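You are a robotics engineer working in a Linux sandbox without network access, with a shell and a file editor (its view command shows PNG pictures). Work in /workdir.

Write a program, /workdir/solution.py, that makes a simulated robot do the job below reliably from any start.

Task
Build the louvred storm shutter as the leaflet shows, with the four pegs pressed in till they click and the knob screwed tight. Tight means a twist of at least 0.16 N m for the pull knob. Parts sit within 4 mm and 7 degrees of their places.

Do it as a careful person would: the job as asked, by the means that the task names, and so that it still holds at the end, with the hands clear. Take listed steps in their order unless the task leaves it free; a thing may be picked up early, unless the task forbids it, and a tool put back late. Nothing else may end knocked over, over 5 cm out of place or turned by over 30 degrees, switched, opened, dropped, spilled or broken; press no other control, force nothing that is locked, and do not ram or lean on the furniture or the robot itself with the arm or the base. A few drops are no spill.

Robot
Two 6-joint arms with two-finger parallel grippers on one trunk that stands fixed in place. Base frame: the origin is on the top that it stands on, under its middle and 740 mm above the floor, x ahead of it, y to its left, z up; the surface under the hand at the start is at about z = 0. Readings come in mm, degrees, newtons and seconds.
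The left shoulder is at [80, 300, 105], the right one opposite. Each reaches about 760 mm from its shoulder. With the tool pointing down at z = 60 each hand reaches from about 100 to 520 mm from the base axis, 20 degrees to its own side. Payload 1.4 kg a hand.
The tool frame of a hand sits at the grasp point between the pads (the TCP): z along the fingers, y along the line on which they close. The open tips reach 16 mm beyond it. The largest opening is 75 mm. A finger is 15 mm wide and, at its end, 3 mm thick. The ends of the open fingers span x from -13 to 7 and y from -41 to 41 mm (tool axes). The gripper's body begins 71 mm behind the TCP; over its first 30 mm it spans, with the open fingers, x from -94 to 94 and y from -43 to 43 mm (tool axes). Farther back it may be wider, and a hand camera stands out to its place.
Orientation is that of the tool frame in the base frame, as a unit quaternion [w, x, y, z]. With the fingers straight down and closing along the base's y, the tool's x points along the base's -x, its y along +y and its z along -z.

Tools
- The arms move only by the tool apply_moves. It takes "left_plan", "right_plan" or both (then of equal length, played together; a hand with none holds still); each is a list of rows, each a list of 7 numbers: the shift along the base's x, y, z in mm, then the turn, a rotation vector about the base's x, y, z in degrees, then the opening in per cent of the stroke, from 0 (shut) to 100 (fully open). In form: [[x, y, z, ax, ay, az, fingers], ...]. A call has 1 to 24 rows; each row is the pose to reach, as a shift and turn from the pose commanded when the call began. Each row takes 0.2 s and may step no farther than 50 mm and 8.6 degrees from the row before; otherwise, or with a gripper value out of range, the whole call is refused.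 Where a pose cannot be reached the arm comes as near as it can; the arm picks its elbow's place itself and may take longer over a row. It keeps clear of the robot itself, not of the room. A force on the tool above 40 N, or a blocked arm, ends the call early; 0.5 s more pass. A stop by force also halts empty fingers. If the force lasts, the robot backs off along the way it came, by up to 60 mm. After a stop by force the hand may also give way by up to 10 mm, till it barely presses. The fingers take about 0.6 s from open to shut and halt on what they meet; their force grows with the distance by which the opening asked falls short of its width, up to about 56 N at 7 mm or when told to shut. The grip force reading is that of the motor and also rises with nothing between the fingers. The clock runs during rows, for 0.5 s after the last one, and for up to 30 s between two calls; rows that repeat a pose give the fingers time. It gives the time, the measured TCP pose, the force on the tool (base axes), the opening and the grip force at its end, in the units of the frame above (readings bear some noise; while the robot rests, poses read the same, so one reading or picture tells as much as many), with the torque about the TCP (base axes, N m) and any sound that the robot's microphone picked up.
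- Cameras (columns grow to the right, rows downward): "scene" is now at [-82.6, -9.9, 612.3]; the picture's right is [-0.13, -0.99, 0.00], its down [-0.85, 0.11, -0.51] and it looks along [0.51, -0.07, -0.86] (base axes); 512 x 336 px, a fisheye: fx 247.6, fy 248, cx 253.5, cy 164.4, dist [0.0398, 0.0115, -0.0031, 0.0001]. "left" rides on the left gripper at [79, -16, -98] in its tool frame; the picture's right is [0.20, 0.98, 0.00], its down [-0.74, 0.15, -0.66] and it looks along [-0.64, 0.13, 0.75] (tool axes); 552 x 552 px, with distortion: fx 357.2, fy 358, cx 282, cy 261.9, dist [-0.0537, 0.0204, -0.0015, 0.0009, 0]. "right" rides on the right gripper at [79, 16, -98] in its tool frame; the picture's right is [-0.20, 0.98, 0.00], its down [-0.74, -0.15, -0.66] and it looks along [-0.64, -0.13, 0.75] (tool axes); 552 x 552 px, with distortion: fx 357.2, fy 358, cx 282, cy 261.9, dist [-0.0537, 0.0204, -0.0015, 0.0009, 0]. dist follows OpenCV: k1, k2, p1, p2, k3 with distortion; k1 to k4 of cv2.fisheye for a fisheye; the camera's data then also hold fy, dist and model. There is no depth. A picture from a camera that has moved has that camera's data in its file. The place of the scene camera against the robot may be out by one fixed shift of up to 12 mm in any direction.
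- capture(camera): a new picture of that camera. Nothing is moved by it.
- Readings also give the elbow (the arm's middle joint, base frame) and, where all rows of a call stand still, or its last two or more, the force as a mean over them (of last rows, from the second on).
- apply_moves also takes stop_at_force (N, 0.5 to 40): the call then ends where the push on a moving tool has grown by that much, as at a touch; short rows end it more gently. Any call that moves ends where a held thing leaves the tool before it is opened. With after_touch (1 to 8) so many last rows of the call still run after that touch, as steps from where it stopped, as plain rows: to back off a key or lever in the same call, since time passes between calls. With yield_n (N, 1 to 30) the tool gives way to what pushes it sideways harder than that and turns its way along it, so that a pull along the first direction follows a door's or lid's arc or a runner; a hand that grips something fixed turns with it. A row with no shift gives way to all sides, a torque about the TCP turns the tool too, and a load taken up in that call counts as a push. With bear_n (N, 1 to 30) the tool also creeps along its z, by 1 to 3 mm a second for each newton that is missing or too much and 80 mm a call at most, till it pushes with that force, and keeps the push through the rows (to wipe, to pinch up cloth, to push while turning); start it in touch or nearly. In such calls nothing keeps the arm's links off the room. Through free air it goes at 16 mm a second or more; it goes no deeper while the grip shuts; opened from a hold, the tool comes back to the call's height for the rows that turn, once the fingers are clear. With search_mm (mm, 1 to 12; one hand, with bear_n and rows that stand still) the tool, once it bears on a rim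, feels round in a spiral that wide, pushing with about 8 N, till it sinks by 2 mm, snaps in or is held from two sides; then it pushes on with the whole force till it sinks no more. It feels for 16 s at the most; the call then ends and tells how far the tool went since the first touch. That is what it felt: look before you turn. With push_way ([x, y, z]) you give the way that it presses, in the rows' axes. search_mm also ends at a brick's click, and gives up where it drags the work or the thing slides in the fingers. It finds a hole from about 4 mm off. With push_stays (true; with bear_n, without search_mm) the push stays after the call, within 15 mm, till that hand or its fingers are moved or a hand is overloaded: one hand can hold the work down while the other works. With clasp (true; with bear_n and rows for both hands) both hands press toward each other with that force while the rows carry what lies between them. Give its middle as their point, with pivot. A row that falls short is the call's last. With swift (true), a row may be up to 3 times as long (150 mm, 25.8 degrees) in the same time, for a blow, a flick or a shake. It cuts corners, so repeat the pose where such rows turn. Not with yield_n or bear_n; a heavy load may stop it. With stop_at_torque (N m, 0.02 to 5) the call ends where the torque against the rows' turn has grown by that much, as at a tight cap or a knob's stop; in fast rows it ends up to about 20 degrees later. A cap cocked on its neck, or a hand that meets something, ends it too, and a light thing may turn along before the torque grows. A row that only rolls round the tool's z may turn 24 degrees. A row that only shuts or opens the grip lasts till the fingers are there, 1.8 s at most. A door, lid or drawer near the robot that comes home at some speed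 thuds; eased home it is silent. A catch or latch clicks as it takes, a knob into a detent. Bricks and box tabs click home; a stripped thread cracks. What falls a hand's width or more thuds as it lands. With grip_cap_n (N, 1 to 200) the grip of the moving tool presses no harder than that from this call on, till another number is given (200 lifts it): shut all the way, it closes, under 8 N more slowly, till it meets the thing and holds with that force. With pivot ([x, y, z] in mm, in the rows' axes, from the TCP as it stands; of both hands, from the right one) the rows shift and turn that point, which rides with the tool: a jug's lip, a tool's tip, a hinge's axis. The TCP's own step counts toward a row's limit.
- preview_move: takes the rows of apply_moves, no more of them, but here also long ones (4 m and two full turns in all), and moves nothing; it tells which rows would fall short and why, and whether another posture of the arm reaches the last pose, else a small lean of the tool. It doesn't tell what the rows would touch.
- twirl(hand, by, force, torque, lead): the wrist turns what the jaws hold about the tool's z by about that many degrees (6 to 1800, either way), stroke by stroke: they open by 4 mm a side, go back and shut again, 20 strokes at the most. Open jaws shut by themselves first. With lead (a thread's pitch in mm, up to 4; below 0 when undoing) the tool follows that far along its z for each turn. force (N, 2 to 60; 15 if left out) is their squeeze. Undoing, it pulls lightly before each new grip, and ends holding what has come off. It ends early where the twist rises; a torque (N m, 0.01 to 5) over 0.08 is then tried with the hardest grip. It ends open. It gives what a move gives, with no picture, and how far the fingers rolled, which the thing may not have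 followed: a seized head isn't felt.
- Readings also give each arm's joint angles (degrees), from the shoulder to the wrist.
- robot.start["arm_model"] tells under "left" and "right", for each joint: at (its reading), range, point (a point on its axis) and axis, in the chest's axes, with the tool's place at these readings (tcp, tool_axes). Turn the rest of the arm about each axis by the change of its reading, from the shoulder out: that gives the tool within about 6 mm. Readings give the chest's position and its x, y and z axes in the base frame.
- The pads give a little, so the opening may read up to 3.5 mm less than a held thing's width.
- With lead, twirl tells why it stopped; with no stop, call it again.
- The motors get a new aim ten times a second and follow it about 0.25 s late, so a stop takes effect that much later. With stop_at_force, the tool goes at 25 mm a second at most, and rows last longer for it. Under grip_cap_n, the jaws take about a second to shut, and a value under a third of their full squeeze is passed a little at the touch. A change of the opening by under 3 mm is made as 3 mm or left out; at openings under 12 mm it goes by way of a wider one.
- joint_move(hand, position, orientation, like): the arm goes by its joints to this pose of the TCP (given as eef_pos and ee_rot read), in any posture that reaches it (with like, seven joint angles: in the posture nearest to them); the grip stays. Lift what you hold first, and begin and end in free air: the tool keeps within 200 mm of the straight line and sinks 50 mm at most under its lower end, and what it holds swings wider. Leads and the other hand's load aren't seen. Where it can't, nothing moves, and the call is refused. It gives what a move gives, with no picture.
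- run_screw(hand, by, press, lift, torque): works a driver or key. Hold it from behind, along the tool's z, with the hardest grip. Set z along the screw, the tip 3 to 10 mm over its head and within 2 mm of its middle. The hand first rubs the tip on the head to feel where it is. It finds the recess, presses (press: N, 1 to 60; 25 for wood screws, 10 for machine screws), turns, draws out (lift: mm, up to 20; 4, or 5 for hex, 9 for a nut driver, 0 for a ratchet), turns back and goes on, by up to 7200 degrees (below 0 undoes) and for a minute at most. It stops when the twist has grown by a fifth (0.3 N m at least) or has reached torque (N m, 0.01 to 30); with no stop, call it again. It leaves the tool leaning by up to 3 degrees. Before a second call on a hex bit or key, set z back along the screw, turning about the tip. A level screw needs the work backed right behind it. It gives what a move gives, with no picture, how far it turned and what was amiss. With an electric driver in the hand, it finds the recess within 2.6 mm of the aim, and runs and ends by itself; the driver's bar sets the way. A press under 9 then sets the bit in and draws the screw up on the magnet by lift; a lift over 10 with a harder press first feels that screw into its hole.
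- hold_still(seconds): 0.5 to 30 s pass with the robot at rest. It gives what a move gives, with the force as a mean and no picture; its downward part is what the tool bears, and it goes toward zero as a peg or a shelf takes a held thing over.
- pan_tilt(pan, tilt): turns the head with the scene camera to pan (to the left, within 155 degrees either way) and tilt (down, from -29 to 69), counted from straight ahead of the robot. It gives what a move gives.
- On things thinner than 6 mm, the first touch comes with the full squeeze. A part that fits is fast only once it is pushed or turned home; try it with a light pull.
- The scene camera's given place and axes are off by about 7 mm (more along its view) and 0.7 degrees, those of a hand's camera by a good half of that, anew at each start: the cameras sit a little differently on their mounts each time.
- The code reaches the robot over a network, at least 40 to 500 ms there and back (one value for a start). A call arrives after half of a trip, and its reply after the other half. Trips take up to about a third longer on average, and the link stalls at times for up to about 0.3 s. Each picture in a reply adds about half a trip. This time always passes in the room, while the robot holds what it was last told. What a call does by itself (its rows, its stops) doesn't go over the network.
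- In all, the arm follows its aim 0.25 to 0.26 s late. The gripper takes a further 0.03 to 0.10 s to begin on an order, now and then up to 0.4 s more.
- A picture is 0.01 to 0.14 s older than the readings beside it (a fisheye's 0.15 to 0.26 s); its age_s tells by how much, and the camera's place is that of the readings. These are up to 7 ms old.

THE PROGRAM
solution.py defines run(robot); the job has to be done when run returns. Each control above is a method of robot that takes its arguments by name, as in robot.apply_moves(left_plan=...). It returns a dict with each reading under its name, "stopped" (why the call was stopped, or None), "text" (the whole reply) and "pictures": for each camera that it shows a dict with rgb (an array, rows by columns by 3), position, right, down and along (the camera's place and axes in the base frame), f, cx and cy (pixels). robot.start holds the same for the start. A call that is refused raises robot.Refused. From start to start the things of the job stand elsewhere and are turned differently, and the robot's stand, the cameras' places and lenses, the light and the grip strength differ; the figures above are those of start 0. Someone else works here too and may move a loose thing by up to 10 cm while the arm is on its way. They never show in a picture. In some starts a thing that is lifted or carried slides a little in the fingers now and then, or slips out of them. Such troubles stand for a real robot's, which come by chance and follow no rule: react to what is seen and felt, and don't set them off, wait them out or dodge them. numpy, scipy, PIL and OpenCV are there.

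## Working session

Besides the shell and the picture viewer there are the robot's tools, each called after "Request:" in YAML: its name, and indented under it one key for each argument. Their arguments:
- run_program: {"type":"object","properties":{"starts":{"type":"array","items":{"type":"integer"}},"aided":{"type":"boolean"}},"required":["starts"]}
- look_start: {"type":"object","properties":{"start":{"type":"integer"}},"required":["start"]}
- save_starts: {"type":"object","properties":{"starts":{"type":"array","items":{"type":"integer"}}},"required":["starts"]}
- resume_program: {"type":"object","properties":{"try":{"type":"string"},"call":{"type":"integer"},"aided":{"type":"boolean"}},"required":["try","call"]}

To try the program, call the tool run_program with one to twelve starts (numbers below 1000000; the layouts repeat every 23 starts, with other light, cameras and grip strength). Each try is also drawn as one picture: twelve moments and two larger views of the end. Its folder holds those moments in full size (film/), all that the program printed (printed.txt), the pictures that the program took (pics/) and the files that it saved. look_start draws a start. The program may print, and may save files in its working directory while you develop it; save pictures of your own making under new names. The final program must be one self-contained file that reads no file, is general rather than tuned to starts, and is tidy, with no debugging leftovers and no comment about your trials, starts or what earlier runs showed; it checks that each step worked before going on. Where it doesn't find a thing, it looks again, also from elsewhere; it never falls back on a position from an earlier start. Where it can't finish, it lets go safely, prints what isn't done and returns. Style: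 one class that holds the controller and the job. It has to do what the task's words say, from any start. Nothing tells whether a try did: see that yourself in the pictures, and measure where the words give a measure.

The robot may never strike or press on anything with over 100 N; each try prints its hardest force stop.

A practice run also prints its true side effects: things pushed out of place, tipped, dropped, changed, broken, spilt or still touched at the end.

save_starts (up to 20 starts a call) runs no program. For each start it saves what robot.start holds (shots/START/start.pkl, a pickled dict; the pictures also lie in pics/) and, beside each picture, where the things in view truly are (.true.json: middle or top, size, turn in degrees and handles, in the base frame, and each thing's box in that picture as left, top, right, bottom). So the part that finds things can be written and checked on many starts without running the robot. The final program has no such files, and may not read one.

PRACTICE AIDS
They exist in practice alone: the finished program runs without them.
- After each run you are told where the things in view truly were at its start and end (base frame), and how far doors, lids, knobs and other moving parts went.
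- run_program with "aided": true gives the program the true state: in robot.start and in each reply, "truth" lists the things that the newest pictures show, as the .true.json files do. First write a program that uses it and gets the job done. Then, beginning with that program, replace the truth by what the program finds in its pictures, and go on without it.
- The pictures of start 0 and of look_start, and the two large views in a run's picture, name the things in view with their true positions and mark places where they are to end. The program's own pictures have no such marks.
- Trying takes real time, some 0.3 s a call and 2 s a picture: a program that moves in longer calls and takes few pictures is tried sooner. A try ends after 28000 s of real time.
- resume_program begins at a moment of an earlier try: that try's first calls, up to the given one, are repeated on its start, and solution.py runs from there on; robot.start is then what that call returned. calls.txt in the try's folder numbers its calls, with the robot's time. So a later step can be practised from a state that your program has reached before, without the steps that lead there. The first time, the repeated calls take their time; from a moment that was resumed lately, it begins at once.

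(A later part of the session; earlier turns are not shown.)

```bash
cd /workdir/dev; cat p1_geom.py p3_things.py p4_arm.py
```

```text
"""Builds the louvred storm shutter: seven slats, two cover strips, four pegs and the pull knob."""
import contextlib
import itertools
import math

import cv2
import numpy as np
from scipy.sparse.csgraph import dijkstra
from scipy.spatial import ConvexHull
from scipy.spatial.distance import cdist
from scipy.spatial.transform import Rotation

# ---------------------------------------------------------------- poses (4 x 4; mm and degrees)

X, Y, Z = np.eye(3)


def unit(v):
    return np.asarray(v, float) / np.linalg.norm(v)


def turn(rotvec):
    T = np.eye(4)
    T[:3, :3] = cv2.Rodrigues(np.radians(np.asarray(rotvec, float)))[0]
    return T


def shift(v):
    T = np.eye(4)
    T[:3, 3] = v
    return T


def fan(axis, angles):
    return np.array([turn(axis * degrees) for degrees in angles])


def combined(*factors):
    """All products of one pose out of each factor."""
    T = np.eye(4)[None]
    for factor in factors:
        T = (T[:, None] @ np.reshape(factor, (-1, 4, 4))).reshape(-1, 4, 4)
    return T


def random_turns(count, random):
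    T = np.tile(np.eye(4), (count, 1, 1))
    T[:, :3, :3] = Rotation.random(count, random).as_matrix()
    return T


def cross(a, b):
    return a[..., [1, 2, 0]] * b[..., [2, 0, 1]] - a[..., [2, 0, 1]] * b[..., [1, 2, 0]]


def pose_of(position, x, z):
    """The pose with this z axis whose x axis lies nearest to the given x."""
    z = unit(z)
    y = unit(cross(z, np.asarray(x, float)))
    T = shift(position)
    T[:3, :3] = np.column_stack([cross(y, z), y, z])
    return T


def inverse(T):
    I = np.eye(4)
    I[:3, :3] = T[:3, :3].T
    I[:3, 3] = -T[:3, :3].T @ T[:3, 3]
    return I


def apply(T, points):
    return np.asarray(points, float) @ T[:3, :3].T + T[:3, 3]


def nudged(T, step):
    """T shifted by step[:3] and turned about its origin by step[3:], both in the outer axes."""
    N = T.copy()
    N[:3, :3] = turn(step[3:])[:3, :3] @ T[:3, :3]
    N[:3, 3] += step[:3]
    return N


def gap(T, goal):
    """The step that nudges T onto goal."""
    rotvec = Rotation.from_matrix(goal[:3, :3] @ T[:3, :3].T).as_rotvec(degrees=True)
    return np.concatenate([goal[:3, 3] - T[:3, 3], rotvec])


def carried(offset):
    """Turns a step about one point into the same step about the point that lies offset from it."""
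    A = np.eye(6)
    A[:3, 3:] = np.radians(cross(np.eye(3), offset)).T
    return A


def spread(T, mm, degrees):
    """The covariance of a step, from its spreads along and about the axes of T."""
    R = np.kron(np.eye(2), T[:3, :3])
    return R @ np.diag(np.concatenate([np.broadcast_to(mm, 3), np.broadcast_to(degrees, 3)]) ** 2.0) @ R.T


def length(v):
    return float(np.linalg.norm(v))


def angle(a, b):
    return math.degrees(math.acos(max(-1.0, min(1.0, float(unit(a) @ unit(b))))))


def heading(v):
    return math.degrees(math.atan2(v[1], v[0]))


# ---------------------------------------------------------------- the arms

HANDS = ("left", "right")
SIDE = {"left": 1.0, "right": -1.0}
LIMITS = np.array([[-148, 173], [-88, 118], [2, 175], [-88, 88], [2, 178], [-118, 118]], float)
UPPER_ARM, FOREARM, WRIST_LINK, SHOULDER_OUT, ELBOW_STRAIGHT = 264.0, 252.25, 74.0, 20.0, 13.76
WRIST_IN_TOOL = np.array([-44.0, 0.0, -166.3])
DOWN = turn([0, 180, 0])
RAISED = np.array([0, -26, 74, 14, 90, 0.0])


def arm_base(hand):
    return np.array([60.0, 300.0 * SIDE[hand], 105.0])


def arm_chain(hand, q):
    """For six joint angles: the tool's pose, a point on each joint's axis, and the axes."""
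    s = SIDE[hand]
    azimuth = math.radians(-s * q[0])
    out = np.array([math.cos(azimuth), math.sin(azimuth), 0.0])
    across = np.array([-out[1], out[0], 0.0])

    def rising(degrees):
        return out * math.cos(math.radians(degrees)) + Z * math.sin(math.radians(degrees))

    pitch = 90 - q[1] - q[2] - q[3]
    shoulder = arm_base(hand) + SHOULDER_OUT * out
    elbow = shoulder + UPPER_ARM * rising(90 - q[1])
    wrist = elbow + FOREARM * rising(90 + ELBOW_STRAIGHT - q[1] - q[2])
    centre = wrist + WRIST_LINK * rising(pitch)
    swing = rising(pitch + 90)
    T = np.eye(4)
    T[:3, :3] = np.column_stack([-swing, across, rising(pitch)])
    T = turn(swing * s * (q[4] - 90)) @ T @ turn(Z * -s * q[5])
    T[:3, 3] = centre - T[:3, :3] @ WRIST_IN_TOOL
    points = np.array([arm_base(hand), shoulder, elbow, wrist, centre, centre])
    return T, points, np.array([-s * Z, across, across, across, s * swing, -s * T[:3, 2]])


def forward(hand, q):
    return arm_chain(hand, q)[0]


def jacobian(hand, q):
    """The tool's step (see gap) for one degree of each joint."""
    T, points, axes = arm_chain(hand, q)
    return np.vstack([np.radians(cross(axes, T[:3, 3] - points)).T, axes.T])


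def joints_for(hand, T):
    """The joint angles for a tool pose, or for each of an array of them; NaN beyond the arm's length."""
    s = SIDE[hand]
    wx, wy, wz = np.moveaxis(T[..., :3, :3] @ WRIST_IN_TOOL + T[..., :3, 3] - arm_base(hand), -1, 0)
    azimuth = np.arctan2(wy, wx)
    ahead, left, up = (np.moveaxis(T[..., row, :3], -1, 0) for row in range(3))
    out, across = ahead * np.cos(azimuth) + left * np.sin(azimuth), left * np.cos(azimuth) - ahead * np.sin(azimuth)
    pitch = np.arctan2(up[2], out[2])
    pitch = pitch - 2 * np.pi * (pitch > np.pi / 2)
    swing = up * np.cos(pitch) - out * np.sin(pitch)
    x = np.hypot(wx, wy) - SHOULDER_OUT - WRIST_LINK * np.cos(pitch)
    z = wz - WRIST_LINK * np.sin(pitch)
    cosine = (x * x + z * z - UPPER_ARM ** 2 - FOREARM ** 2) / (2 * UPPER_ARM * FOREARM)
    bend = np.arccos(np.where(np.abs(cosine) > 1, np.nan, cosine))
    rise = np.arctan2(z, x) + np.arctan2(FOREARM * np.sin(bend), UPPER_ARM + FOREARM * cosine)
    q = np.stack([-s * azimuth, -rise, bend, rise - bend - pitch, s * np.arcsin(np.clip(across[2], -1, 1)),
                  -s * np.arctan2(swing[1], -swing[0])], -1)
    return np.degrees(q) + [0, 90, ELBOW_STRAIGHT, -ELBOW_STRAIGHT, 90, 0]


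def joint_room(q):
    """Degrees to the nearest joint limit, or to an arm so straight or so folded that it is hard to steer."""
    leans = np.radians(np.cumsum(q[..., 1:4], -1) - [0, ELBOW_STRAIGHT, 0])
    wrist_out = SHOULDER_OUT + np.sin(leans) @ [UPPER_ARM, FOREARM, WRIST_LINK]
    room = np.minimum(q - LIMITS[:, 0], LIMITS[:, 1] - q).min(-1)
    return np.fmax(np.minimum(room, np.minimum((q[..., 2] - 16) / 2, (wrist_out - 45) / 3)), -90.0)


def cheapest_path(costs, checked_cost, patience):
    """The nodes that lead from node 0 to node 1, or None; each edge's cost is checked only when it is needed."""
    known = set()
    for _ in range(patience):
        before = dijkstra(costs, indices=0, return_predecessors=True)[1]
        if before[1] < 0:
            break
        path = [1]
        while path[0]:
            path.insert(0, int(before[path[0]]))
        fresh = [edge for edge in zip(path, path[1:]) if edge not in known]
        if not fresh:
            return path
        for edge in fresh:
            known.add(edge)
            costs[edge] = checked_cost(*edge)
            if costs[edge] == math.inf:
                break
    return None


# ---------------------------------------------------------------- the parts and the gripper

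RAIL_TOP, COMB_TOP, COMB_FLOOR, STUD_TOP = 49.4, 41.6, 6.3, 59.0
SLOT_PITCH, SLOT_LEAN = 34.0, 40.0
PEG_STARTED, KNOB_GRIP, TIGHT = 11.6, 12.0, 0.28
PEG_HOLES = [np.array([89.25 * a, 136.2 * b, COMB_TOP]) for a in (1, -1) for b in (1, -1)]
CAMERA_MOUNT = pose_of([78.6, 16.3, -97.9], [-0.203, 0.9792, 0], [-0.6432, -0.1333, 0.754])


def frame_solids():
    """The frame, its origin on the bench under its middle, its left end towards y."""
    def wall(slot, outline):
        return [(y - SLOT_PITCH * slot, z) for y, z in outline]

    upper = [(121.3, COMB_FLOOR - 0.01), (95.8, 36.7), (94.1, COMB_TOP)]
    lower = [(111.9, COMB_FLOOR - 0.01), (84.3, 39.2), (78.6, COMB_TOP)]
    teeth = [upper + [(149, 6), (149, COMB_TOP)], wall(6, lower) + [(-149, 6), (-149, COMB_TOP)]]
    teeth += [wall(slot, lower) + wall(slot + 1, upper) for slot in range(6)]
    solids = []
    for s in (1, -1):
        comb = [s * 78.3, s * 101]
        solids += [box([s * 100.4, s * 115], [-170, 170], [0, RAIL_TOP]),
                   box([-115, 115], [s * 148.5, s * 170], [0, RAIL_TOP]), box(comb, [-149, 149], [0, COMB_FLOOR])]
        solids += [prism(tooth, comb) for tooth in teeth]
    return solids


def gripper_solids(hand, width):
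    """Fingers, carriage and body in the tool's frame; the left gripper mirrors the right one."""
    waist = [[-28.4, 0.8, -11.8], [6.7, 0.75, -11.8], [6.7, 7.5, -11.8], [-22.4, 4.8, -11.8]]
    tip = waist + [[6.7, 0, 15], [-4.2, 0, 15], [6.7, 2.8, 15], [-4.2, 2.8, 15], [-17, 0.05, 1]]
    solids = [box([-20, 6.7], np.array([-23.1, 35.4]) - width / 2, [-64, -70]), box([-94, 0], [-44, 37], [-70.8, -100])]
    for s, thick, top in ((1, 26.1, -62.2), (-1, 23.1, -65)):
        root = waist + [[6.7, 22.9, -48.6], [6.7, thick, -56.6], [6.7, thick, top], [6.7, 4.1, top],
                        [-62.3, 3.15, -48.8], [-72.3, 4.65, top], [-30, thick - 2, top]]
        solids += [(np.array(piece) + Y * width / 2) * [1, s, 1] for piece in (tip, root)]
    return [solid * [1, -SIDE[hand], 1] for solid in solids]


def nominal_mount(hand):
    return CAMERA_MOUNT if hand == "right" else np.diag([1, -1, 1, 1.0]) @ CAMERA_MOUNT @ np.diag([-1, 1, 1, 1.0])


TIP_CORNERS = np.array([[6.7, 0, 15], [-4.2, 0, 15], [-17, 0, 1]])
PAD = np.array([0, 0, 9.0])


class Grasp:
    """A way to hold a part: the tool's pose in the part's frame, the width held, and what speaks against it."""

    def __init__(self, pose, width, cost=0.0, final=True):
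        self.pose, self.width, self.cost, self.final = pose, width, cost, final
        self.opening = width + 18


def pinches(spot, down, along, depth, width, pitches, best=0, cost=0.0, final=False):
    """Grasps that reach depth beyond spot, the camera towards along and raised by each pitch.

    Only a final grasp serves to put the part in its seat; the others serve to turn it or pass it on.
    """
    grasps = []
    for pitch in pitches:
        c, s = math.cos(math.radians(pitch)), math.sin(math.radians(pitch))
        T = pose_of(spot, along * c - down * s, down * c + along * s) @ shift(-PAD)
        T = shift(down * (depth - ((apply(T, TIP_CORNERS) - spot) @ down).max())) @ T
        grasps.append(Grasp(T, width, cost + (pitch - best) ** 2 / 500, final))
    return grasps


class Kind(Shape):
    """A kind of thing to be found: how many there are, and the poses in which one can lie on the bench.

    A part also has the turns that leave it looking the same, and its grasps.
    """

    def __init__(self, name, count, colour, solids, rests=(np.eye(4),), turns=(np.eye(4),), grasps=(), **options):
        super().__init__(colour, solids, **options)
        self.name, self.count, self.turns, self.grasps = name, count, np.array(turns), grasps
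        self.rests = [shift(-Z * apply(T, self.corners)[:, 2].min()) @ T for T in rests]
        self.round = len(turns) > 4


FLIPS, ROLLS = [np.eye(4), turn(X * 180), turn(Y * 180), turn(Z * 180)], fan(Z, range(0, 360, 15))
FRAME = Kind("frame", 1, "teal", frame_solids(), step=4.0, holes=[(hole, 4.4, 1) for hole in PEG_HOLES])
SLAT = Kind("slat", 7, "white", [box([-98.5, 98.5], [-2.8, 2.8], [-20.6, 20.6])], [turn(X * 90)], FLIPS,
            pinches(np.array([43.5, 0, 20.5]), -Z, X, 16, 6, range(-50, 31, 10), -5, final=True)
            + pinches(np.array([18, 0, 20.5]), -Z, X, 16, 6, range(-20, 21, 10), cost=2.5, final=True)
            + pinches(np.array([-20, 0, 20.5]), -Z, X, 16, 6, range(-20, 21, 20), cost=2.5)
            + pinches(np.array([43.5, 3, 0]), -Y, X, 5, 41, range(-45, 31, 15)), enough=15)
STRIP = Kind("cover strip", 2, "yellow", [box([-147, 147], [-10, 10], [-6.1, 6.1])], fan(X, (0, 90)), FLIPS,
             pinches(np.array([85, 0, 6]), -Z, X, 5.5, 20, range(-30, 31, 10), final=True)
             + pinches(np.array([45, 0, 6]), -Z, X, 10, 20, range(-45, 31, 15))
             + pinches(np.array([45, 10, 0]), -Y, X, 14, 12, range(-45, 31, 15))
             + pinches(np.array([132, 0, 6]), -Z, X, 10, 20, (-48, -35, -20, 0, 20), -20, cost=2)
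             + pinches(np.array([132, 10, 0]), -Y, X, 14, 12, (-48, -35, -20, 0, 20), -20, cost=2)
             + [Grasp(turn(X * slant) @ grasp.pose, 21, 4, False) for slant in (-16, 16) for x in (45, 132)
                for grasp in pinches(np.array([x, 0, 6]), -Z, X, 7.5, 20, (-35, -15))],
             holes=[(np.array([x, 0, 6.1 * up]), 4.5, up) for x in (-136.2, 136.2) for up in (1, -1)])
PEG = Kind("peg", 4, "brown", [lathe([(8, -7.6), (8, 5), (5.5, 8)]), lathe([(2.6, -33), (4, -29.3), (4, -7)])],
           fan(Y, (-90, 180)), ROLLS,
           pinches(np.array([8, 0, -1]), -X, -Z, 15, 16, (30, 35), 35, final=True)
           + pinches(np.array([8, 0, -1]), -X, Z, 15, 16, (-40, -44, -48), -40, final=True)
           + pinches(np.array([8, 0, -1]), -X, -Z, 15, 16, (-48, *range(-40, 21, 10)))
           + pinches(np.array([8, 0, -1]), -X, Z, 15, 16, range(-30, 31, 10))
           + pinches(np.array([8, 0, -12.5]), -X, Y, 15, 41, (-48, *range(-40, 31, 10)), cost=1.5)
           + pinches(np.array([8, 0, -12.5]), -X, -Y, 15, 41, (-48, *range(-40, 31, 10)), cost=1.5)
           + pinches(np.array([8, 0, -27]), -X, -Z, 15, 8, (-49,), cost=3)
           + [grasp for s in (1, -1) for grasp in pinches(np.array([8, 3 * s, -12.5]), -X, s * Y, 13.5, 41, (-50.5,), cost=5)],
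           step=1.5, enough=12)
KNOB = Kind("knob", 1, "yellow", [lathe([(14, -0.2), (14, 10), (8.6, 14)]), lathe([(9, -14), (9, 0.5)])],
            fan(Y, (0, -90, 180)), ROLLS,
            pinches(np.array([0, 0, 5]), -Z, X, 7, 28, (0,), final=True)
            + pinches(np.array([0, 0, 5]), -Z, X, 10, 28, (-51, -48, *range(-45, 46, 10)), cost=0.3)
            + pinches(np.array([0, 0, 5]), Z, X, 7.5, 28, range(-45, 41, 15), cost=0.3),
            step=1.5, enough=15)
PARTS = SLAT, STRIP, PEG, KNOB
RACK_SLOTS = [shift([0, 31 * n, 28.5]) for n in range(-3, 4)]
RACK = Kind("rack of slats", 1, "white", [apply(slot, SLAT.corners) for slot in RACK_SLOTS], step=4.0)
RACK.rests = [np.eye(4)]
BLOCK = Kind("peg block", 1, "pale", [box([-95, 95], [-25, 25], [0, 22])])
REST = Kind("rest", 1, "pale", [box([x - 8, x + 8], [-50, 50], [0, 14]) for x in (-90, 90)]
            + [box([-90, 90], [-8, 8], [0, 10])])
LEAFLET = Shape("white", [box([-215, 215], [-5, 120], [0, 312])], 1000.0)
HOLDER = Shape("pale", [box([-70, 70], [-111, 111], [0, 22])])
BATTENS = Shape("pale", [box([s * 115, s * 131], [-95, 95], [0, 20]) for s in (1, -1)]
                + [box([-65, 65], [s * 170, s * 186], [0, 20]) for s in (1, -1)], 100.0)
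STUD = Shape("dark", [box([-4, 4], [155, 163], [RAIL_TOP, STUD_TOP])])
WALL = Shape("wood", [box([-900, 900], [-100, 0], [0, 900])], 1000.0)
TRUNK = Shape("dark", [box([-120, 40], [-58, 58], [0, 700])]
              + [box([5, 115], [y - 55, y + 55], [0, 88]) for y in (-300, 300)], 100.0)
GUARDED = Shape("dark", [box([-135, 55], [-73, 73], [0, 700])]
                + [box([60 - x, 60 + x], [side - y, side + y], [-60, z]) for side in (-300, 300)
                   for x, y, z in ((80, 129, 60), (57, 57, 117))], 1000.0)

CELL = 2.0
MAP = np.stack(np.meshgrid(np.arange(-80, 780, CELL), np.arange(-1100, 1100, CELL), 0, indexing="ij"), -1)[:, :, 0]


# ---------------------------------------------------------------- what is known of an arm and of the room

FINGER_BALLS = np.array(
    [[x, r, z, r] for x, z, r in (
        (5.3, 13.6, 1.4), (1.2, 13.6, 1.4), (-3.4, 13.6, 1.4), (4.6, 7, 2.1), (-2, 7, 2.1), (-9, 7, 1.8), (4, 0, 2.7),
        (-6, 0, 2.5), (-15, 0, 2), (3.3, -9, 3.5), (-10, -9, 3.1), (-22.5, -9, 2.8), (1.2, -20, 5.5), (-14, -20, 4.5),
        (-31, -21, 4), (-1.5, -32, 8), (-22, -32, 6), (-44, -35, 5.5), (-4.5, -46, 11), (-28, -46, 9), (-57, -45, 7),
        (-6, -58, 13), (-35, -58, 11), (-71, -54, 9))] + [[-89, y, -57, 5] for y in (7, 18)])
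BODY_BALLS = np.array([[x, y, -87, 17] for x in (-16, -47, -78) for y in (-28, 0, 28)]
                      + [[-44, 0, z, 38] for z in (-118, -145, -172)]
                      + [[15, 4, -117, 11], [48, 10, -112, 11], [86, 17, -107, 19]], float)
TOOL_BALLS = 2 * len(FINGER_BALLS) + len(BODY_BALLS)
LINK_BALLS = [(4, 3, 0.5, 36), (4, 3, 1, 38), (3, 2, 0.2, 34), (3, 2, 0.4, 34), (3, 2, 0.6, 36), (3, 2, 0.8, 42),
              (3, 2, 1, 50), (2, 1, 0.25, 42), (2, 1, 0.5, 40), (2, 1, 0.75, 40), (2, 1, 1, 48)]


def gravity_torques(hand, q):
    """The torque (N m) that the arm's weight puts on each joint."""
    T, points, axes = arm_chain(hand, q)
    centres = np.vstack([(points[1:4] + points[2:5]) / 2, points[4], apply(T, [0, 0, -110])])
    weights = np.triu(np.ones((6, 5)), -1) * [1.2, 1.0, 0.45, 0.4, 0.9] * -9.81e-3
    moments = weights @ centres - weights.sum(1)[:, None] * points
    return (cross(moments, Z) * axes).sum(1)


def tool_balls(hand, width, T):
    """Balls (x, y, z, radius) that fill the gripper at the pose T."""
    finger = FINGER_BALLS + [0, width / 2, 0, 0]
    balls = np.vstack([finger, finger * [1, -1, 1, 1], BODY_BALLS * [1, -SIDE[hand], 1, 1]])
    balls[:, :3] = apply(T, balls[:, :3])
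    return balls


def steepest(T):
    """The steepest way up for a tool at T in the plane of its pads."""
    return unit(Z - T[:3, 1] * T[2, 1])


def between(balls, others):
    """The least gap between two sets of balls."""
    return float((cdist(balls[:, :3], others[:, :3]) - balls[:, 3:] - others[:, 3]).min())


class Thing:
    """Something on the bench: its shape, where it is taken to be, and whether a hand's camera saw it there."""

    def __init__(self, shape, pose):
        self.shape, self.pose, self.sure = shape, pose, False

    def lowest(self):
        return apply(self.pose, self.shape.corners)[:, 2].min()

    def bounds(self):
        return apply(self.pose, self.shape.boxes.reshape(-1, 3))

    def doubt(self, mm):
        """The covariance of its pose if its points may be off by about so much, but not off the bench."""
        squares = self.shape.corners ** 2
        levers = np.sqrt((squares.sum(1)[:, None] - squares).max(0))
        doubt = spread(self.pose, mm, np.minimum(np.degrees(0.6 * mm / levers), 12 if self.shape.round else 3))
        if self.lowest() < 1.5 and self.shape.round:
            doubt[2, 2] = 0.1
        return doubt

    def ground(self):
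        """Lifts each end that seems sunk into the bench."""
        heights = apply(self.pose, self.shape.corners)[:, 2]
        ahead, behind = (min(heights[self.shape.corners[:, 0] * s > 0].min(), 0) for s in (1, -1))
        tilt = cross(self.pose[:3, 0], Z) * math.degrees((behind - ahead) / (2 * self.shape.radius))
        self.pose = nudged(self.pose, np.append(np.zeros(3), tilt))
        self.pose[2, 3] -= min(self.lowest(), 0)


class Arm:
    """An arm's readings, command and load, with running estimates of its friction and of its errors.

    The errors are the state of a Kalman filter, six numbers each: joint offsets, a share of them that
    changes with posture, the joints' give under gravity, the step of the base and the step of the tool.
    """
    SPREADS = np.array([[1.5] * 6, [0.12] * 6, [0.01, 0.08, 0.08, 0.25, 0.3, 0.1], [10, 10, 5, 1, 1, 1],
                        [1, 1, 1, 0.3, 0.3, 0.3]])
    FRICTION = np.array([0.46, 0.45, 1.0, 1.45, 1.25, 1.0])
    SAG = np.array([0, -0.17, -0.17, 0, 0, 0])
    STIFFNESS = np.array([80.0, 80.0, 80.0, 10.0, 10.0, 10.0])
    BACKLASH = np.array([0.18, 0.06, 0.04, 0.06, 0.08, 0.06])

    def __init__(self, hand):
        self.hand, self.mount = hand, nominal_mount(hand)
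        self.errors, self.doubt = np.zeros((5, 6)), np.diag(self.SPREADS.ravel() ** 2)
        self.errors[2, 3:5] = 0.55
        self.base = self.tool = np.eye(4)
        self.q = self.aim = self.load = self.hold = self.grasp = None
        self.way, self.extra_lag = np.zeros(6), np.zeros((2, 6))
        self.width = self.opening = 75.0
        self.aim_known, self.barred, self.views = False, [], []

    def read(self, q, width):
        moved = np.abs(q - (q if self.q is None else self.q)).sum()
        if moved > 0.3:
            keep = np.ones((5, 6))
            keep[1] = 0.8 * math.exp(-moved / 60)
            self.errors *= keep
            self.doubt *= np.outer(keep, keep)
            self.doubt += np.diag(((1 - keep ** 2) * self.SPREADS ** 2).ravel())
        self.q, self.width = q, width
        self.carry()

    def carry(self):
        if self.load:
            self.load.pose = self.pose() @ self.hold

    def bend(self, q):
        offset, drift, give = self.errors[:3]
        return offset + drift + give * gravity_torques(self.hand, q + offset) - self.BACKLASH * self.way

    def pose(self):
        return self.base @ forward(self.hand, self.q + self.bend(self.q)) @ self.tool

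    def joints(self, T, rough=False):
        """The readings at which the tool truly has this pose; rough ones can be had for an array of poses."""
        q = joints_for(self.hand, inverse(self.base) @ T @ inverse(self.tool))
        return q - (self.errors[0] if rough or np.isnan(q).any() else self.bend(q - self.errors[0]))

    def slopes(self, point):
        """The step, about this point, that the tool makes for one unit of each error."""
        T = self.pose()
        J = jacobian(self.hand, self.q + self.errors[0])
        return carried(point - T[:3, 3]) @ np.hstack([
            J, J, J * gravity_torques(self.hand, self.q), carried(T[:3, 3] - arm_base(self.hand)),
            np.kron(np.eye(2), T[:3, :3])])

    def correct(self, change):
        self.errors += change.reshape(5, 6)
        self.base = nudged(shift(arm_base(self.hand)), self.errors[3]) @ shift(-arm_base(self.hand))
        self.tool = nudged(np.eye(4), self.errors[4])
        self.carry()

    def lag(self, q, way):
        """By how much each joint's command has to lead it when it turns that way."""
        friction = self.FRICTION + [0, 0.115 * abs(gravity_torques(self.hand, q)[1]), 0, 0, 0, 0]
        return self.SAG + way * (friction + np.where(way > 0, *self.extra_lag))

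    def learn_lag(self, goal, moving):
        short = np.clip((goal - self.q) * self.way, -0.4, 0.4) * moving
        self.extra_lag += 0.55 * short * np.array([self.way > 0, self.way < 0])
        self.extra_lag = np.clip(self.extra_lag, -0.6 * self.FRICTION, 0.9 * self.FRICTION)

    def balls(self, q, width, load=None):
        """Balls (x, y, z, radius) that fill the gripper, the arm and, last, the load (shape, pose in hand)."""
        T, points, _ = arm_chain(self.hand, q + self.errors[0] + self.errors[1])
        balls = [tool_balls(self.hand, width, T @ self.tool),
                 [[*(points[a] + (points[b] - points[a]) * f), r] for a, b, f, r in LINK_BALLS]]
        if load:
            outline = apply(T @ self.tool @ load[1], load[0].points[::1 + len(load[0].points) // 30])
            balls.append(np.column_stack([outline, np.zeros(len(outline))]))
        balls = np.vstack(balls)
        balls[:, :3] = apply(self.base, balls[:, :3])
        return balls

    def cargo(self):
        return self.load and (self.load.shape, self.hold)


class Room:
    """The obstacles that one arm has to mind: boxes round things, the bench, and balls of the other arm."""

    def __init__(self, arm, things, balls=None, margin=0.0):
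        boxes = [(inverse(thing.pose), low, high) for thing in things for low, high in thing.shape.boxes]
        self.axes = np.vstack([T[:3, :3] for T, _, _ in boxes]).T
        self.middles = np.concatenate([(low + high) / 2 - T[:3, 3] for T, low, high in boxes])
        self.halves = np.concatenate([(high - low) / 2 for _, low, high in boxes])
        self.arm, self.other, self.margin = arm, balls, margin

    def distances(self, points):
        """From each point to the nearest box; below zero within one."""
        beyond = (np.abs(points @ self.axes - self.middles) - self.halves).reshape(len(points), -1, 3)
        return (np.sqrt((np.maximum(beyond, 0) ** 2).sum(2)) + np.minimum(beyond.max(2), 0)).min(1)

    def clearance(self, q, width, load=None):
        """The least gap round the arm at these joint angles; the fingertips may brush the bench."""
        balls = self.arm.balls(q, width, load)
        arm_end = TOOL_BALLS + len(LINK_BALLS)
        own, moving = balls[arm_end - 3:arm_end], np.delete(balls, range(TOOL_BALLS, arm_end), 0)
        free = np.delete(balls, [arm_end - 2, arm_end - 1], 0)
        heights, fingers = free[:, 2] - free[:, 3], 2 * len(FINGER_BALLS)
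        gap = min((self.distances(free[:, :3]) - free[:, 3]).min(), 4 * (heights[:fingers].min() + 2),
                  heights[fingers:].min(), between(moving, own) - 20)
        return gap if self.other is None else min(gap, between(balls, self.other) - self.margin)
```

```bash
cd /workdir/dev; cat p5_motion.py
```

```text
# ---------------------------------------------------------------- the controller and the job

class Setback(Exception):
    """A step did not work out; the job takes stock and has another go."""


class Place:
    """Where a part is taken or let go, with its equivalent poses there."""

    def __init__(self, kind, pose):
        if kind.round and abs(pose[2, 2]) < 0.9:
            pose = pose_of(pose[:3, 3], Z, pose[:3, 2] * [1, 1, 0])
        elif kind.round:
            pose = pose_of(pose[:3, 3], X, pose[2, 2] * Z)
        self.kind, self.pose, self.poses = kind, pose, pose @ kind.turns

    def away(self, T):
        """The shift by which a tool at T lifts the part away: out of a slot or hole, or else backwards too."""
        if self.kind is SLAT:
            return 60 * steepest(T)
        return 40 * Z if self.pose[2, 3] > COMB_TOP else 30 * (Z - T[:3, 2])


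class Seat(Place):
    """Where a part belongs (home); it is let go so many millimetres short of that."""

    def __init__(self, name, kind, home, up, short, lift):
        super().__init__(kind, shift(up * short) @ home)
        self.name, self.home, self.up, self.lift, self.part, self.done = name, home, up, lift, None, False

    def away(self, T):
        return self.up * self.lift

    def misfit(self):
        """The step from home to where its part is, in the axes of the part."""
        pose = max(inverse(self.home) @ self.part.pose @ self.kind.turns, key=np.trace)
        step = gap(np.eye(4), pose)
        return step * [1, 1, 1, 1, 1, not self.kind.round]


class ShutterBuilder:
    """Finds the parts, moves the arms and builds the shutter."""

    def __init__(self, robot):
        self.robot, self.random = robot, np.random.default_rng(0)
        self.arms = [Arm(hand) for hand in HANDS]
        self.things, self.seats, self.guard = [Thing(TRUNK, np.eye(4))], [], Room(None, [Thing(GUARDED, np.eye(4))])
        self.frame, self.bench, self.last_seen = None, np.ones(MAP.shape[:2], bool), {}
        self.balances, self.grippers, self.slots, self.lost = {}, {}, [], set()
        self.pans, self.scene_error, self.clicked = itertools.cycle((0, -20, 15)), 0.0, False
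        self.take_readings(robot.start)

    # ------------------------------------------------------------ moving

    def take_readings(self, reply):
        for arm in self.arms:
            arm.read(np.delete(reply[arm.hand + "_joint angles"], 2), reply[arm.hand + "_width"])
        self.clicked |= "snap" in reply["text"] or "click" in reply["text"]
        return reply

    def other(self, arm):
        return self.arms[arm is self.arms[0]]

    def reset_aim(self, arm):
        """Makes the arm's command known exactly, by sending it to where it is."""
        arm.aim = forward(arm.hand, arm.q + arm.lag(arm.q, np.zeros(6)))
        x, y, z, w = Rotation.from_matrix(arm.aim[:3, :3]).as_quat().tolist()
        try:
            self.take_readings(self.robot.joint_move(hand=arm.hand, position=arm.aim[:3, 3].tolist(),
                                                     orientation=[w, x, y, z], like=np.insert(arm.q, 2, 0).tolist()))
            arm.aim_known = True
        except self.robot.Refused:
            pass

    def play(self, arm, aims, **options):
        """Commands these joint angles, one set a row, and gives the last reply."""
        poses = [forward(arm.hand, q) for q in aims]
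        while poses:
            steps = [gap(arm.aim, T) for T in poses[:24]]
            steps = list(itertools.takewhile(lambda step: length(step[3:]) < 110, steps))
            rows = [[*step.tolist(), arm.opening / 0.75] for step in steps]
            reply = self.take_readings(self.robot.apply_moves(**{arm.hand + "_plan": rows}, **options))
            arm.aim, poses = poses[len(rows) - 1], poses[len(rows):]
            if reply["stopped"] or "out of reach" in reply["text"]:
                arm.aim, arm.aim_known = forward(arm.hand, arm.q), False
                arm.barred.append(arm.q)
                raise Setback(f"the {arm.hand} arm was stopped: {reply['stopped'] or 'out of reach'}")
        return reply

    def sweep(self, arm, aims, pace=1.0, **options):
        """Eases the command along these joint angles; at pace 1 the rows are as long as they may be."""
        aims = [joints_for(arm.hand, arm.aim), *aims]
        fine = np.vstack([aims[0]] + [np.linspace(a, b, int(np.abs(b - a).max() / 2) + 2)[1:]
                                      for a, b in zip(aims, aims[1:])])
        poses = [forward(arm.hand, q) for q in fine]
        sizes = [max(length(step[:3]) / 44, length(step[3:]) / 7) for step in map(gap, poses, poses[1:])]
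        progress = np.cumsum([0, *np.maximum(sizes, np.abs(np.diff(fine, axis=0)).max(1) / 9) + 1e-6])
        t = np.linspace(0, 1, math.ceil(1.5 * progress[-1] / pace) + 1)[1:]
        at = progress[-1] * np.append(t * t * (3 - 2 * t), 1)
        return self.play(arm, np.column_stack([np.interp(at, progress, column) for column in fine.T]), **options)

    def follow(self, arm, path, pace=1.0, free=True):
        """Takes the joints through the path, each one commanded ahead by its friction."""
        aims, last = [], arm.q
        lead = joints_for(arm.hand, arm.aim) - arm.q
        for q in path:
            moving = np.abs(q - last) > 0.07
            arm.way = np.where(moving, np.sign(q - last), arm.way)
            lead, last = np.where(moving, arm.lag(q, arm.way), lead), np.where(moving, q, last)
            aims.append(last + lead)
        reply = self.sweep(arm, aims, pace)
        if free:
            arm.learn_lag(path[-1], moving)
        return reply

    def glide(self, arm, goal, pace=0.3, free=True):
        """Takes the tool along a straight line."""
        start = arm.pose()
        step = gap(start, goal)
        count = math.ceil(max(length(step[:3]) / 4, length(step[3:]) / 1.5, 1))
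        path = [arm.joints(nudged(start, step * (n + 1) / count)) for n in range(count)]
        if min(map(joint_room, path)) < min(1.0, joint_room(arm.q) - 1):
            raise Setback(f"the {arm.hand} arm cannot reach")
        return self.follow(arm, path, pace, free)

    def rise(self, arm, step):
        self.glide(arm, shift(step) @ arm.pose(), 0.4, free=False)

    def settle(self, arm, goal, tolerance=0.8):
        """Brings the tool to within so many millimetres of the goal; a degree counts as three of them."""
        for _ in range(6):
            step = gap(arm.pose(), goal)
            if max(length(step[:3]), 3 * length(step[3:])) < tolerance:
                return True
            self.glide(arm, goal, 0.5)
        return False

    def grip(self, arm, opening, **options):
        """Sets the fingers' opening (mm), with the joints' commands slack so that the arm stays put."""
        arm.opening = opening
        self.play(arm, [arm.q + arm.lag(arm.q, np.zeros(6))] * 4, **options)

    # ------------------------------------------------------------ finding ways

    def room(self, arm, without=(), margin=None):
        """What the arm has to mind; the other arm counts only if a margin round it is given."""
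        other, without = self.other(arm), [*without, *(each.load for each in self.arms)]
        balls = None if margin is None else other.balls(other.q, other.width, other.cargo())
        return Room(arm, [thing for thing in self.things if thing not in without], balls, margin)

    def route(self, arm, goal, room):
        """Joint angles that lead to the goal well clear of everything, or None."""
        width, load, ends = arm.opening if not arm.load else arm.width, arm.cargo(), (arm.q, goal)
        tight = [(forward(arm.hand, q)[:3, 3], room.clearance(q, width, load)) for q in ends]
        weights = np.array([1.0, 1.0, 0.8, 0.45, 0.4, 0.3])

        def clear(a, b):
            for q in np.linspace(a, b, int(np.abs((b - a) * weights).sum() / 2.5) + 2)[1:]:
                place = forward(arm.hand, q)[:3, 3]
                if joint_room(q) < min(4, joint_room(a), joint_room(b)) - 0.5:
                    return False
                eased = [(length(place - end), end[2], clearance) for end, clearance in tight]
                if place[2] < min(110, *(z + 0.3 * far - 6 for far, z, _ in eased)):
                    return False
                if room.clearance(q, width, load) < min(30, *(gap + 0.15 * far - 4 for far, _, gap in eased)):
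                    return False
            return True

        nodes = [*ends] + [q - np.array(lift) for q in ends
                           for lift in ([0, 7, 0, 0, 0, 0], [0, 18, 0, -8, 0, 0], [0, 35, -8, -20, 0, 0])]
        nodes += [np.array([q[0], -40, 115, 65, 90, roll]) for q in ends for roll in (arm.q[5], goal[5])]
        for _ in range(30):
            nodes.append(arm.q + (goal - arm.q) * self.random.uniform(size=6)
                         + self.random.normal([0, -20, 0, 0, 0, 0], [15, 15, 20, 20, 20, 20]))
        nodes = np.array(nodes[:2] + [q for q in nodes[2:] if joint_room(q) > 4])
        costs = cdist(nodes * weights, nodes * weights) + 3
        path = cheapest_path(costs, lambda a, b: costs[a, b] if clear(nodes[a], nodes[b]) else math.inf, 300)
        return None if path is None else nodes[path[1:]]

    def travel(self, arm, goal, together=False):
        """Takes the arm to these joint angles; the other arm makes way unless the two work together."""
        if joint_room(goal) < 1:
            raise Setback(f"the {arm.hand} arm cannot reach")
        if not together:
            self.make_way(arm, np.linspace(arm.q, goal, 5))
        for margin in (12,) if together else (45, 20):
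            path = self.route(arm, goal, self.room(arm, margin=margin))
            if path is not None:
                break
            if not together:
                self.make_way(arm, np.linspace(arm.q, goal, 5), math.inf)
        else:
            raise Setback(f"the {arm.hand} arm finds no free way")
        self.follow(arm, path, free=arm.aim_known)
        if not arm.aim_known:
            self.reset_aim(arm)

    def make_way(self, arm, postures, near=130.0):
        """Folds the other arm out of the way if it is near this one in any of these postures."""
        other, mine = self.other(arm), np.vstack([arm.balls(q, arm.width, arm.cargo()) for q in postures])

        def crowding(q):
            balls = other.balls(q, other.width, other.cargo())
            return np.exp(-(cdist(balls[:, :3], mine[:, :3]) - balls[:, 3:] - mine[:, 3]).min(1) / 30).sum()

        if between(mine, other.balls(other.q, other.width, other.cargo())) < near:
            goals = [np.array([azimuth, -40, 115, 65, 90, 0.0]) for azimuth in (0, -35, -70, 35)]
            for goal in sorted(goals, key=lambda q: crowding(q) + abs(q[0]) / 1000):
                path = self.route(other, goal, self.room(other, margin=30)) if crowding(goal) < 0.8 * crowding(other.q) else None
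                if path is not None:
                    self.follow(other, path)
                    return

    def ease(self, arm, tools):
        """For an array of tool poses: how awkward they are by the joints' limits and the bench alone; inf if barred."""
        q = arm.joints(tools, rough=True)
        body = tool_balls(arm.hand, 30, np.eye(4))
        body = body[body[:, 2] < -50]
        height = (tools[..., 2, :3] @ body[:, :3].T + tools[..., 2, 3:] - body[:, 3]).min(-1)
        slack = np.where((height > 0) & (tools[..., 2, 2] < 0), joint_room(q), 0)
        return np.where(slack > 4, 15 / np.maximum(slack, 1) + (q[..., 5] / 150) ** 2, np.inf)

    def effort(self, arm, room, T, aways, width):
        """How awkward it is to work at the tool pose T and to leave by these shifts; inf where it cannot be done."""
        tools = np.array([shift(away) @ T for away in (np.zeros(3), *aways)])
        awkward = self.ease(arm, tools).max()
        if awkward == math.inf:
            return math.inf
        postures = arm.joints(tools, rough=True)
        clearance = min(room.clearance(q, width) for q in postures)
        balls = np.vstack([tool_balls(arm.hand, width, forward(arm.hand, q)) for q in postures])
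        guarded = (self.guard.distances(balls[:, :3]) - balls[:, 3]).min()
        if clearance < -2 or guarded < -16:
            return math.inf
        awkward += 2 / (1 + clearance) if clearance > 0 else 2 - 3 * clearance
        return awkward + max(12 - guarded, 0) / 4 + sum(6 * math.exp(-length(postures[0] - q) / 20) for q in arm.barred)
```

```bash
cd /workdir/dev; cat p7_job.py
```

```text
    # ------------------------------------------------------------ planning how a part gets to its seat

    def tools_at(self, place, grasp):
        """The tool poses for a grasp at a place; a round part is only ever held with level jaws."""
        tools = place.poses @ grasp.pose
        return tools[np.abs(tools[:, 2, 1]) < 0.13] if place.kind.round else tools

    def best_tool(self, arm, room, place, grasp):
        """The easiest tool pose for a grasp at a place: (effort, pose)."""
        tools, best = self.tools_at(place, grasp), (math.inf, None)
        awkward = self.ease(arm, tools)
        for n in np.argsort(awkward):
            if awkward[n] >= best[0]:
                break
            T = tools[n]
            if isinstance(place, Seat):
                effort = self.effort(arm, room, T, [place.away(T)], grasp.width + 6)
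            else:
                effort = self.effort(arm, room, T, [place.away(T), -55 * T[:3, 2]], grasp.opening)
            best = min(best, (effort, T), key=lambda option: option[0])
        return best

    def free_places(self, part, count):
        """Places picked at random where the part can lie on the bench, well apart from everything."""
        kind, places = part.shape, []
        room = Room(None, [thing for thing in self.things if thing is not part])
        outline = kind.points[::1 + len(kind.points) // 40]
        for _ in range(15 * count):
            row, column = self.random.integers([50, 0], [330, MAP.shape[1]])
            rest = kind.rests[0] if kind.round else kind.rests[self.random.integers(len(kind.rests))]
            pose = shift(MAP[row, column] + 1.0 * Z) @ turn(Z * self.random.uniform(0, 360)) @ rest
            reach = min(length(pose[:3, 3] - arm_base(hand)) for hand in HANDS)
            if (reach < 480 and self.bench[row, np.clip(column + np.array([-90, 90]), 0, MAP.shape[1] - 1)].all()
                    and room.distances(apply(pose, outline)).min() > 35):
                places.append(Place(kind, pose))
                if len(places) == count:
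                    break
        return places

    def meeting(self, kind, giver, given, taker, taken):
        """How one hand can offer its part to the other: (effort, the giver's tool pose, the taker's grasp)."""
        random, options = np.random.default_rng(1), []
        offers = random_turns(3000, random)
        offers[:, :3, 3] = random.uniform([200, -130, 140], [400, 130, 220], (3000, 3))
        slack = np.minimum(*(joint_room(giver.joints(offers @ shift(-back * Z), rough=True)) for back in (0, 50)))
        offers, slack = offers[slack > 10], slack[slack > 10]
        fingers = tool_balls(giver.hand, given.opening, given.pose)
        for pose in kind.turns @ taken.pose:
            if between(fingers, tool_balls(taker.hand, taken.opening + 6, pose)) > 22:
                tools = offers @ inverse(given.pose) @ pose
                both = np.minimum.reduce([slack] + [joint_room(taker.joints(tools @ shift(-back * Z), rough=True))
                                                    for back in (0, 60)])
                options += [(20 / both[n], offers[n], tools[n], pose) for n in np.flatnonzero(both > 10)]
        rooms = [self.room(arm, self.loose(kind)) for arm in (giver, taker)]
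        for effort, offer, tool, pose in sorted(options, key=lambda option: option[0])[:40]:
            giving, taking = giver.joints(offer, rough=True), taker.joints(tool, rough=True)
            if (rooms[0].clearance(giving, given.width, (kind, inverse(given.pose))) > 35
                    and rooms[1].clearance(taking, taken.opening) > 35
                    and between(giver.balls(giving, given.opening), taker.balls(taking, taken.opening + 6)) > 20):
                return effort, offer, Grasp(pose, taken.width, taken.cost, taken.final)
        return math.inf, None, None

    def plan(self, part, seat, relays):
        """The cheapest chain of holds (arm, grasp) and places from where the part is to its seat: (cost, chain)."""
        kind = part.shape
        holder = next((arm for arm in self.arms if arm.load is part), None)
        places = [Place(kind, part.pose), seat, *self.free_places(part, relays)]
        holds = [(holder, Grasp(inverse(holder.hold), holder.grasp.width, 0, holder.grasp.final))] if holder else []
        holds += itertools.product(self.arms, kind.grasps)
        nodes, rooms = places + holds, {arm: self.room(arm, [part]) for arm in self.arms}
        poses, spots = np.array([place.poses for place in places]), np.array([place.pose[:3, 3] for place in places])
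        detours = (cdist(spots, spots[:2]).sum(1) - length(spots[1] - spots[0])) / 500
        costs = np.full((len(nodes), len(nodes)), np.inf)
        for n, (arm, grasp) in enumerate(holds, len(places)):
            tools = poses @ grasp.pose
            usable = (tools[..., 2, 2] < 0) & ((np.abs(tools[..., 2, 1]) < 0.13) | (not kind.round))
            awkward = np.full(usable.shape, np.inf)
            awkward[usable] = self.ease(arm, tools[usable])
            costs[:len(places), n] = awkward.min(1) + grasp.cost
            costs[n, :len(places)] = awkward.min(1) + detours + 3
            costs[n, 1] = awkward[1].min() if grasp.final else np.inf
            for m, (taker, taken) in enumerate(holds, len(places)):
                if taker is not arm and not kind.round:
                    costs[n, m] = 5 + taken.cost + 6 * (kind is STRIP and taken.final)
        if holder:
            costs[0], costs[:, len(places)] = np.inf, np.inf
            costs[0, len(places)] = 0.01

        def checked_cost(a, b):
            if min(a, b) >= len(places):
                return costs[a, b] + self.meeting(kind, *nodes[a], *nodes[b])[0]
            if a == 0 and holder:
                return costs[a, b]
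            place, (arm, grasp) = nodes[min(a, b)], nodes[max(a, b)]
            effort = self.best_tool(arm, rooms[arm], place, grasp)[0]
            return effort + (grasp.cost if a < b else 0 if place is seat else detours[b] + 3)

        path = cheapest_path(costs, checked_cost, 500)
        if path is None:
            return math.inf, []
        return sum(costs[edge] for edge in zip(path, path[1:])), [nodes[n] for n in path]

    def best_plan(self, parts, seat):
        """The part that gets to the seat most easily, and its chain; places on the bench are tried if need be."""
        options = []
        for relays in (0, 120, 400):
            options += [(*self.plan(part, seat, relays), part) for part in parts]
            cost, chain, part = min(options, key=lambda option: option[0])
            if cost < (math.inf if relays else 12 if seat.kind is SLAT else 7):
                return part, chain
        for part in parts:
            part.sure = False
        if len(self.all_of(seat.kind)) < seat.kind.count:
            self.lost.add(seat.kind)
        raise Setback(f"no hand can bring a {seat.kind.name} to its seat")

    # ------------------------------------------------------------ taking, passing on and putting down

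    def close_on(self, arm, part, grasp):
        """Shuts the fingers on the part, which comes to lie square between the pads."""
        self.grip(arm, 0)
        if not grasp.width - 4.5 < arm.width < grasp.width + 2:
            print('  closed to', arm.width)
            self.grip(arm, grasp.opening)
            part.sure = False
            raise Setback(f"the {arm.hand} hand missed the {part.shape.name}")
        hold = inverse(arm.pose()) @ part.pose
        hold = max(hold @ part.shape.turns, key=lambda T: np.trace(T[:3, :3] @ grasp.pose[:3, :3]))
        across = hold[:3, :3] @ grasp.pose[:3, 1].round()
        hold = shift(PAD) @ turn(np.degrees(cross(across, Y))) @ shift(-PAD) @ hold
        hold[1, 3] = inverse(grasp.pose)[1, 3]
        arm.load, arm.hold, arm.grasp = part, hold, grasp
        arm.carry()

    def let_go(self, arm, opening):
        arm.load = None
        self.grip(arm, opening)

    def reach_for(self, arm, part, T, together=False):
        """Brings the open fingers round the part; their pose T follows it as it is seen from ever nearer."""
        self.travel(arm, arm.joints(T @ shift(-60 * Z)), together)
        for mm, standoff, pace in ((3, 25, 0.6), (1, 0, 0.3)):
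            before = part.pose
            if not self.measure(arm, self.photograph(arm), part, part.doubt(mm), 0.7 if together else 0.55) and not together:
                part.sure = False
                raise Setback(f"the {part.shape.name} is not where it was")
            step = gap(before, part.pose) * ([1, 1, 1, 0, 0, 1] if part.shape.round else 1)
            T = nudged(before, step) @ inverse(before) @ T
            self.glide(arm, T @ shift(-standoff * Z), pace)
        if length(gap(arm.pose(), T)[:3]) > 7:
            arm.barred.append(arm.q)
            part.sure = False
            raise Setback(f"something is in the way of the {arm.hand} hand")
        self.settle(arm, T, 1.0)

    def pick(self, arm, part, grasp):
        place = Place(part.shape, part.pose)
        part.pose, arm.opening = place.pose, grasp.opening
        self.reach_for(arm, part, self.best_tool(arm, self.room(arm, [part]), place, grasp)[1])
        self.close_on(arm, part, grasp)
        self.rise(arm, place.away(arm.pose()))
        self.see_load(arm, self.photograph(arm))

    def put_down(self, arm, place):
        part, grasp = arm.load, Grasp(inverse(arm.hold), arm.grasp.width)
        T = self.best_tool(arm, self.room(arm), place, grasp)[1]
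        goal = T @ arm.hold
        self.travel(arm, arm.joints(shift(0.7 * place.away(T)) @ T))
        self.see_load(arm, self.photograph(arm))
        T = goal @ inverse(arm.hold)
        T[2, 3] -= min(apply(T, TIP_CORNERS)[:, 2].min(), 0) + 1
        self.glide(arm, T, 0.25, free=False)
        self.let_go(arm, grasp.opening)
        part.pose, part.sure = shift(-Z * part.lowest()) @ part.pose, False
        self.glide(arm, arm.pose() @ shift(-55 * Z), 0.5)
        self.measure(arm, self.photograph(arm), part, part.doubt(3), 0.7)
        part.ground()

    def set_aside(self, arm):
        """Lets go of the load just over a free spot of the bench, as near to lying as the hand can hold it."""
        part, room, poses = arm.load, self.room(arm), random_turns(6000, self.random)
        poses[:, :3, 3] = self.random.choice([place.pose[:3, 3] for place in self.free_places(part, 60)], len(poses))
        poses[:, 2, 3] = 4 - (poses[:, 2, :3] @ part.shape.corners.T).min(1)
        tools = poses @ inverse(arm.hold)
        for T in tools[np.argsort(poses[:, 2, 3] + self.ease(arm, tools))[:200]]:
            if (self.effort(arm, room, T, [60 * Z], arm.grasp.opening) < 5
                    and room.clearance(arm.joints(T), arm.width, arm.cargo()) > 2):
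                self.travel(arm, arm.joints(shift(60 * Z) @ T))
                self.glide(arm, T, free=False)
                self.let_go(arm, arm.grasp.opening)
                self.lose(part)
                self.rise(arm, 60 * Z)
                return

    def hand_over(self, giver, taken):
        taker, part = self.other(giver), giver.load
        given = Grasp(inverse(giver.hold), giver.grasp.width)
        _, offer, taken = self.meeting(part.shape, giver, given, taker, taken)
        self.travel(giver, giver.joints(offer))
        self.grip(giver, 0)
        self.see_load(giver, self.photograph(giver))
        taker.opening = taken.opening + 6
        self.reach_for(taker, part, part.pose @ taken.pose, together=True)
        self.close_on(taker, part, taken)
        self.let_go(giver, given.opening + 2)
        self.glide(giver, giver.pose() @ shift(-50 * Z), 0.6)
        self.see_load(taker, self.photograph(taker))

    def candidates(self, kind):
        """Loose parts of a kind that a hand's camera has seen closely; it looks for one if there is none."""
        for _ in range(kind.count + 4):
            if kind is SLAT and not self.slots:
                racks = self.all_of(RACK)
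                self.look_at(racks[0].pose[:3, 3] + 40 * Z, 280, racks[0]) if racks else self.survey()
                continue
            parts = [part for part in self.loose(kind) if self.on_frame(part.pose[:3, 3])] or self.loose(kind)
            parts = sorted(parts, key=lambda part: (part.lowest() > 3, part.pose[1, 3]))[:1 if kind is SLAT else None]
            unsure = [part for part in parts if not part.sure]
            if not parts or kind in self.lost:
                self.lost.discard(kind)
                self.seek(kind)
            elif unsure:
                self.look_at(unsure[0].pose[:3, 3], 200 if kind.round else 290, unsure[0])
                if unsure[0] in self.things and not unsure[0].sure:
                    self.forget(unsure[0])
            else:
                return parts
        raise Setback(f"no {kind.name} is to be made out")

    def fetch(self, seat):
        """Gets a part for the seat into a hand that can put it there: (arm, the part's pose on letting go)."""
        for _ in range(8):
            holder = next((arm for arm in self.arms if arm.load), None)
            part, chain = self.best_plan([holder.load] if holder else self.candidates(seat.kind), seat)
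            if not holder:
                self.pick(chain[1][0], part, chain[1][1])
            elif chain[2] is seat:
                return holder, self.best_tool(holder, self.room(holder), seat, chain[1][1])[1] @ holder.hold
            elif isinstance(chain[2], Place):
                self.put_down(holder, chain[2])
            else:
                self.hand_over(holder, chain[2][1])
        raise Setback(f"the {seat.kind.name} does not come to hand as it should")
```

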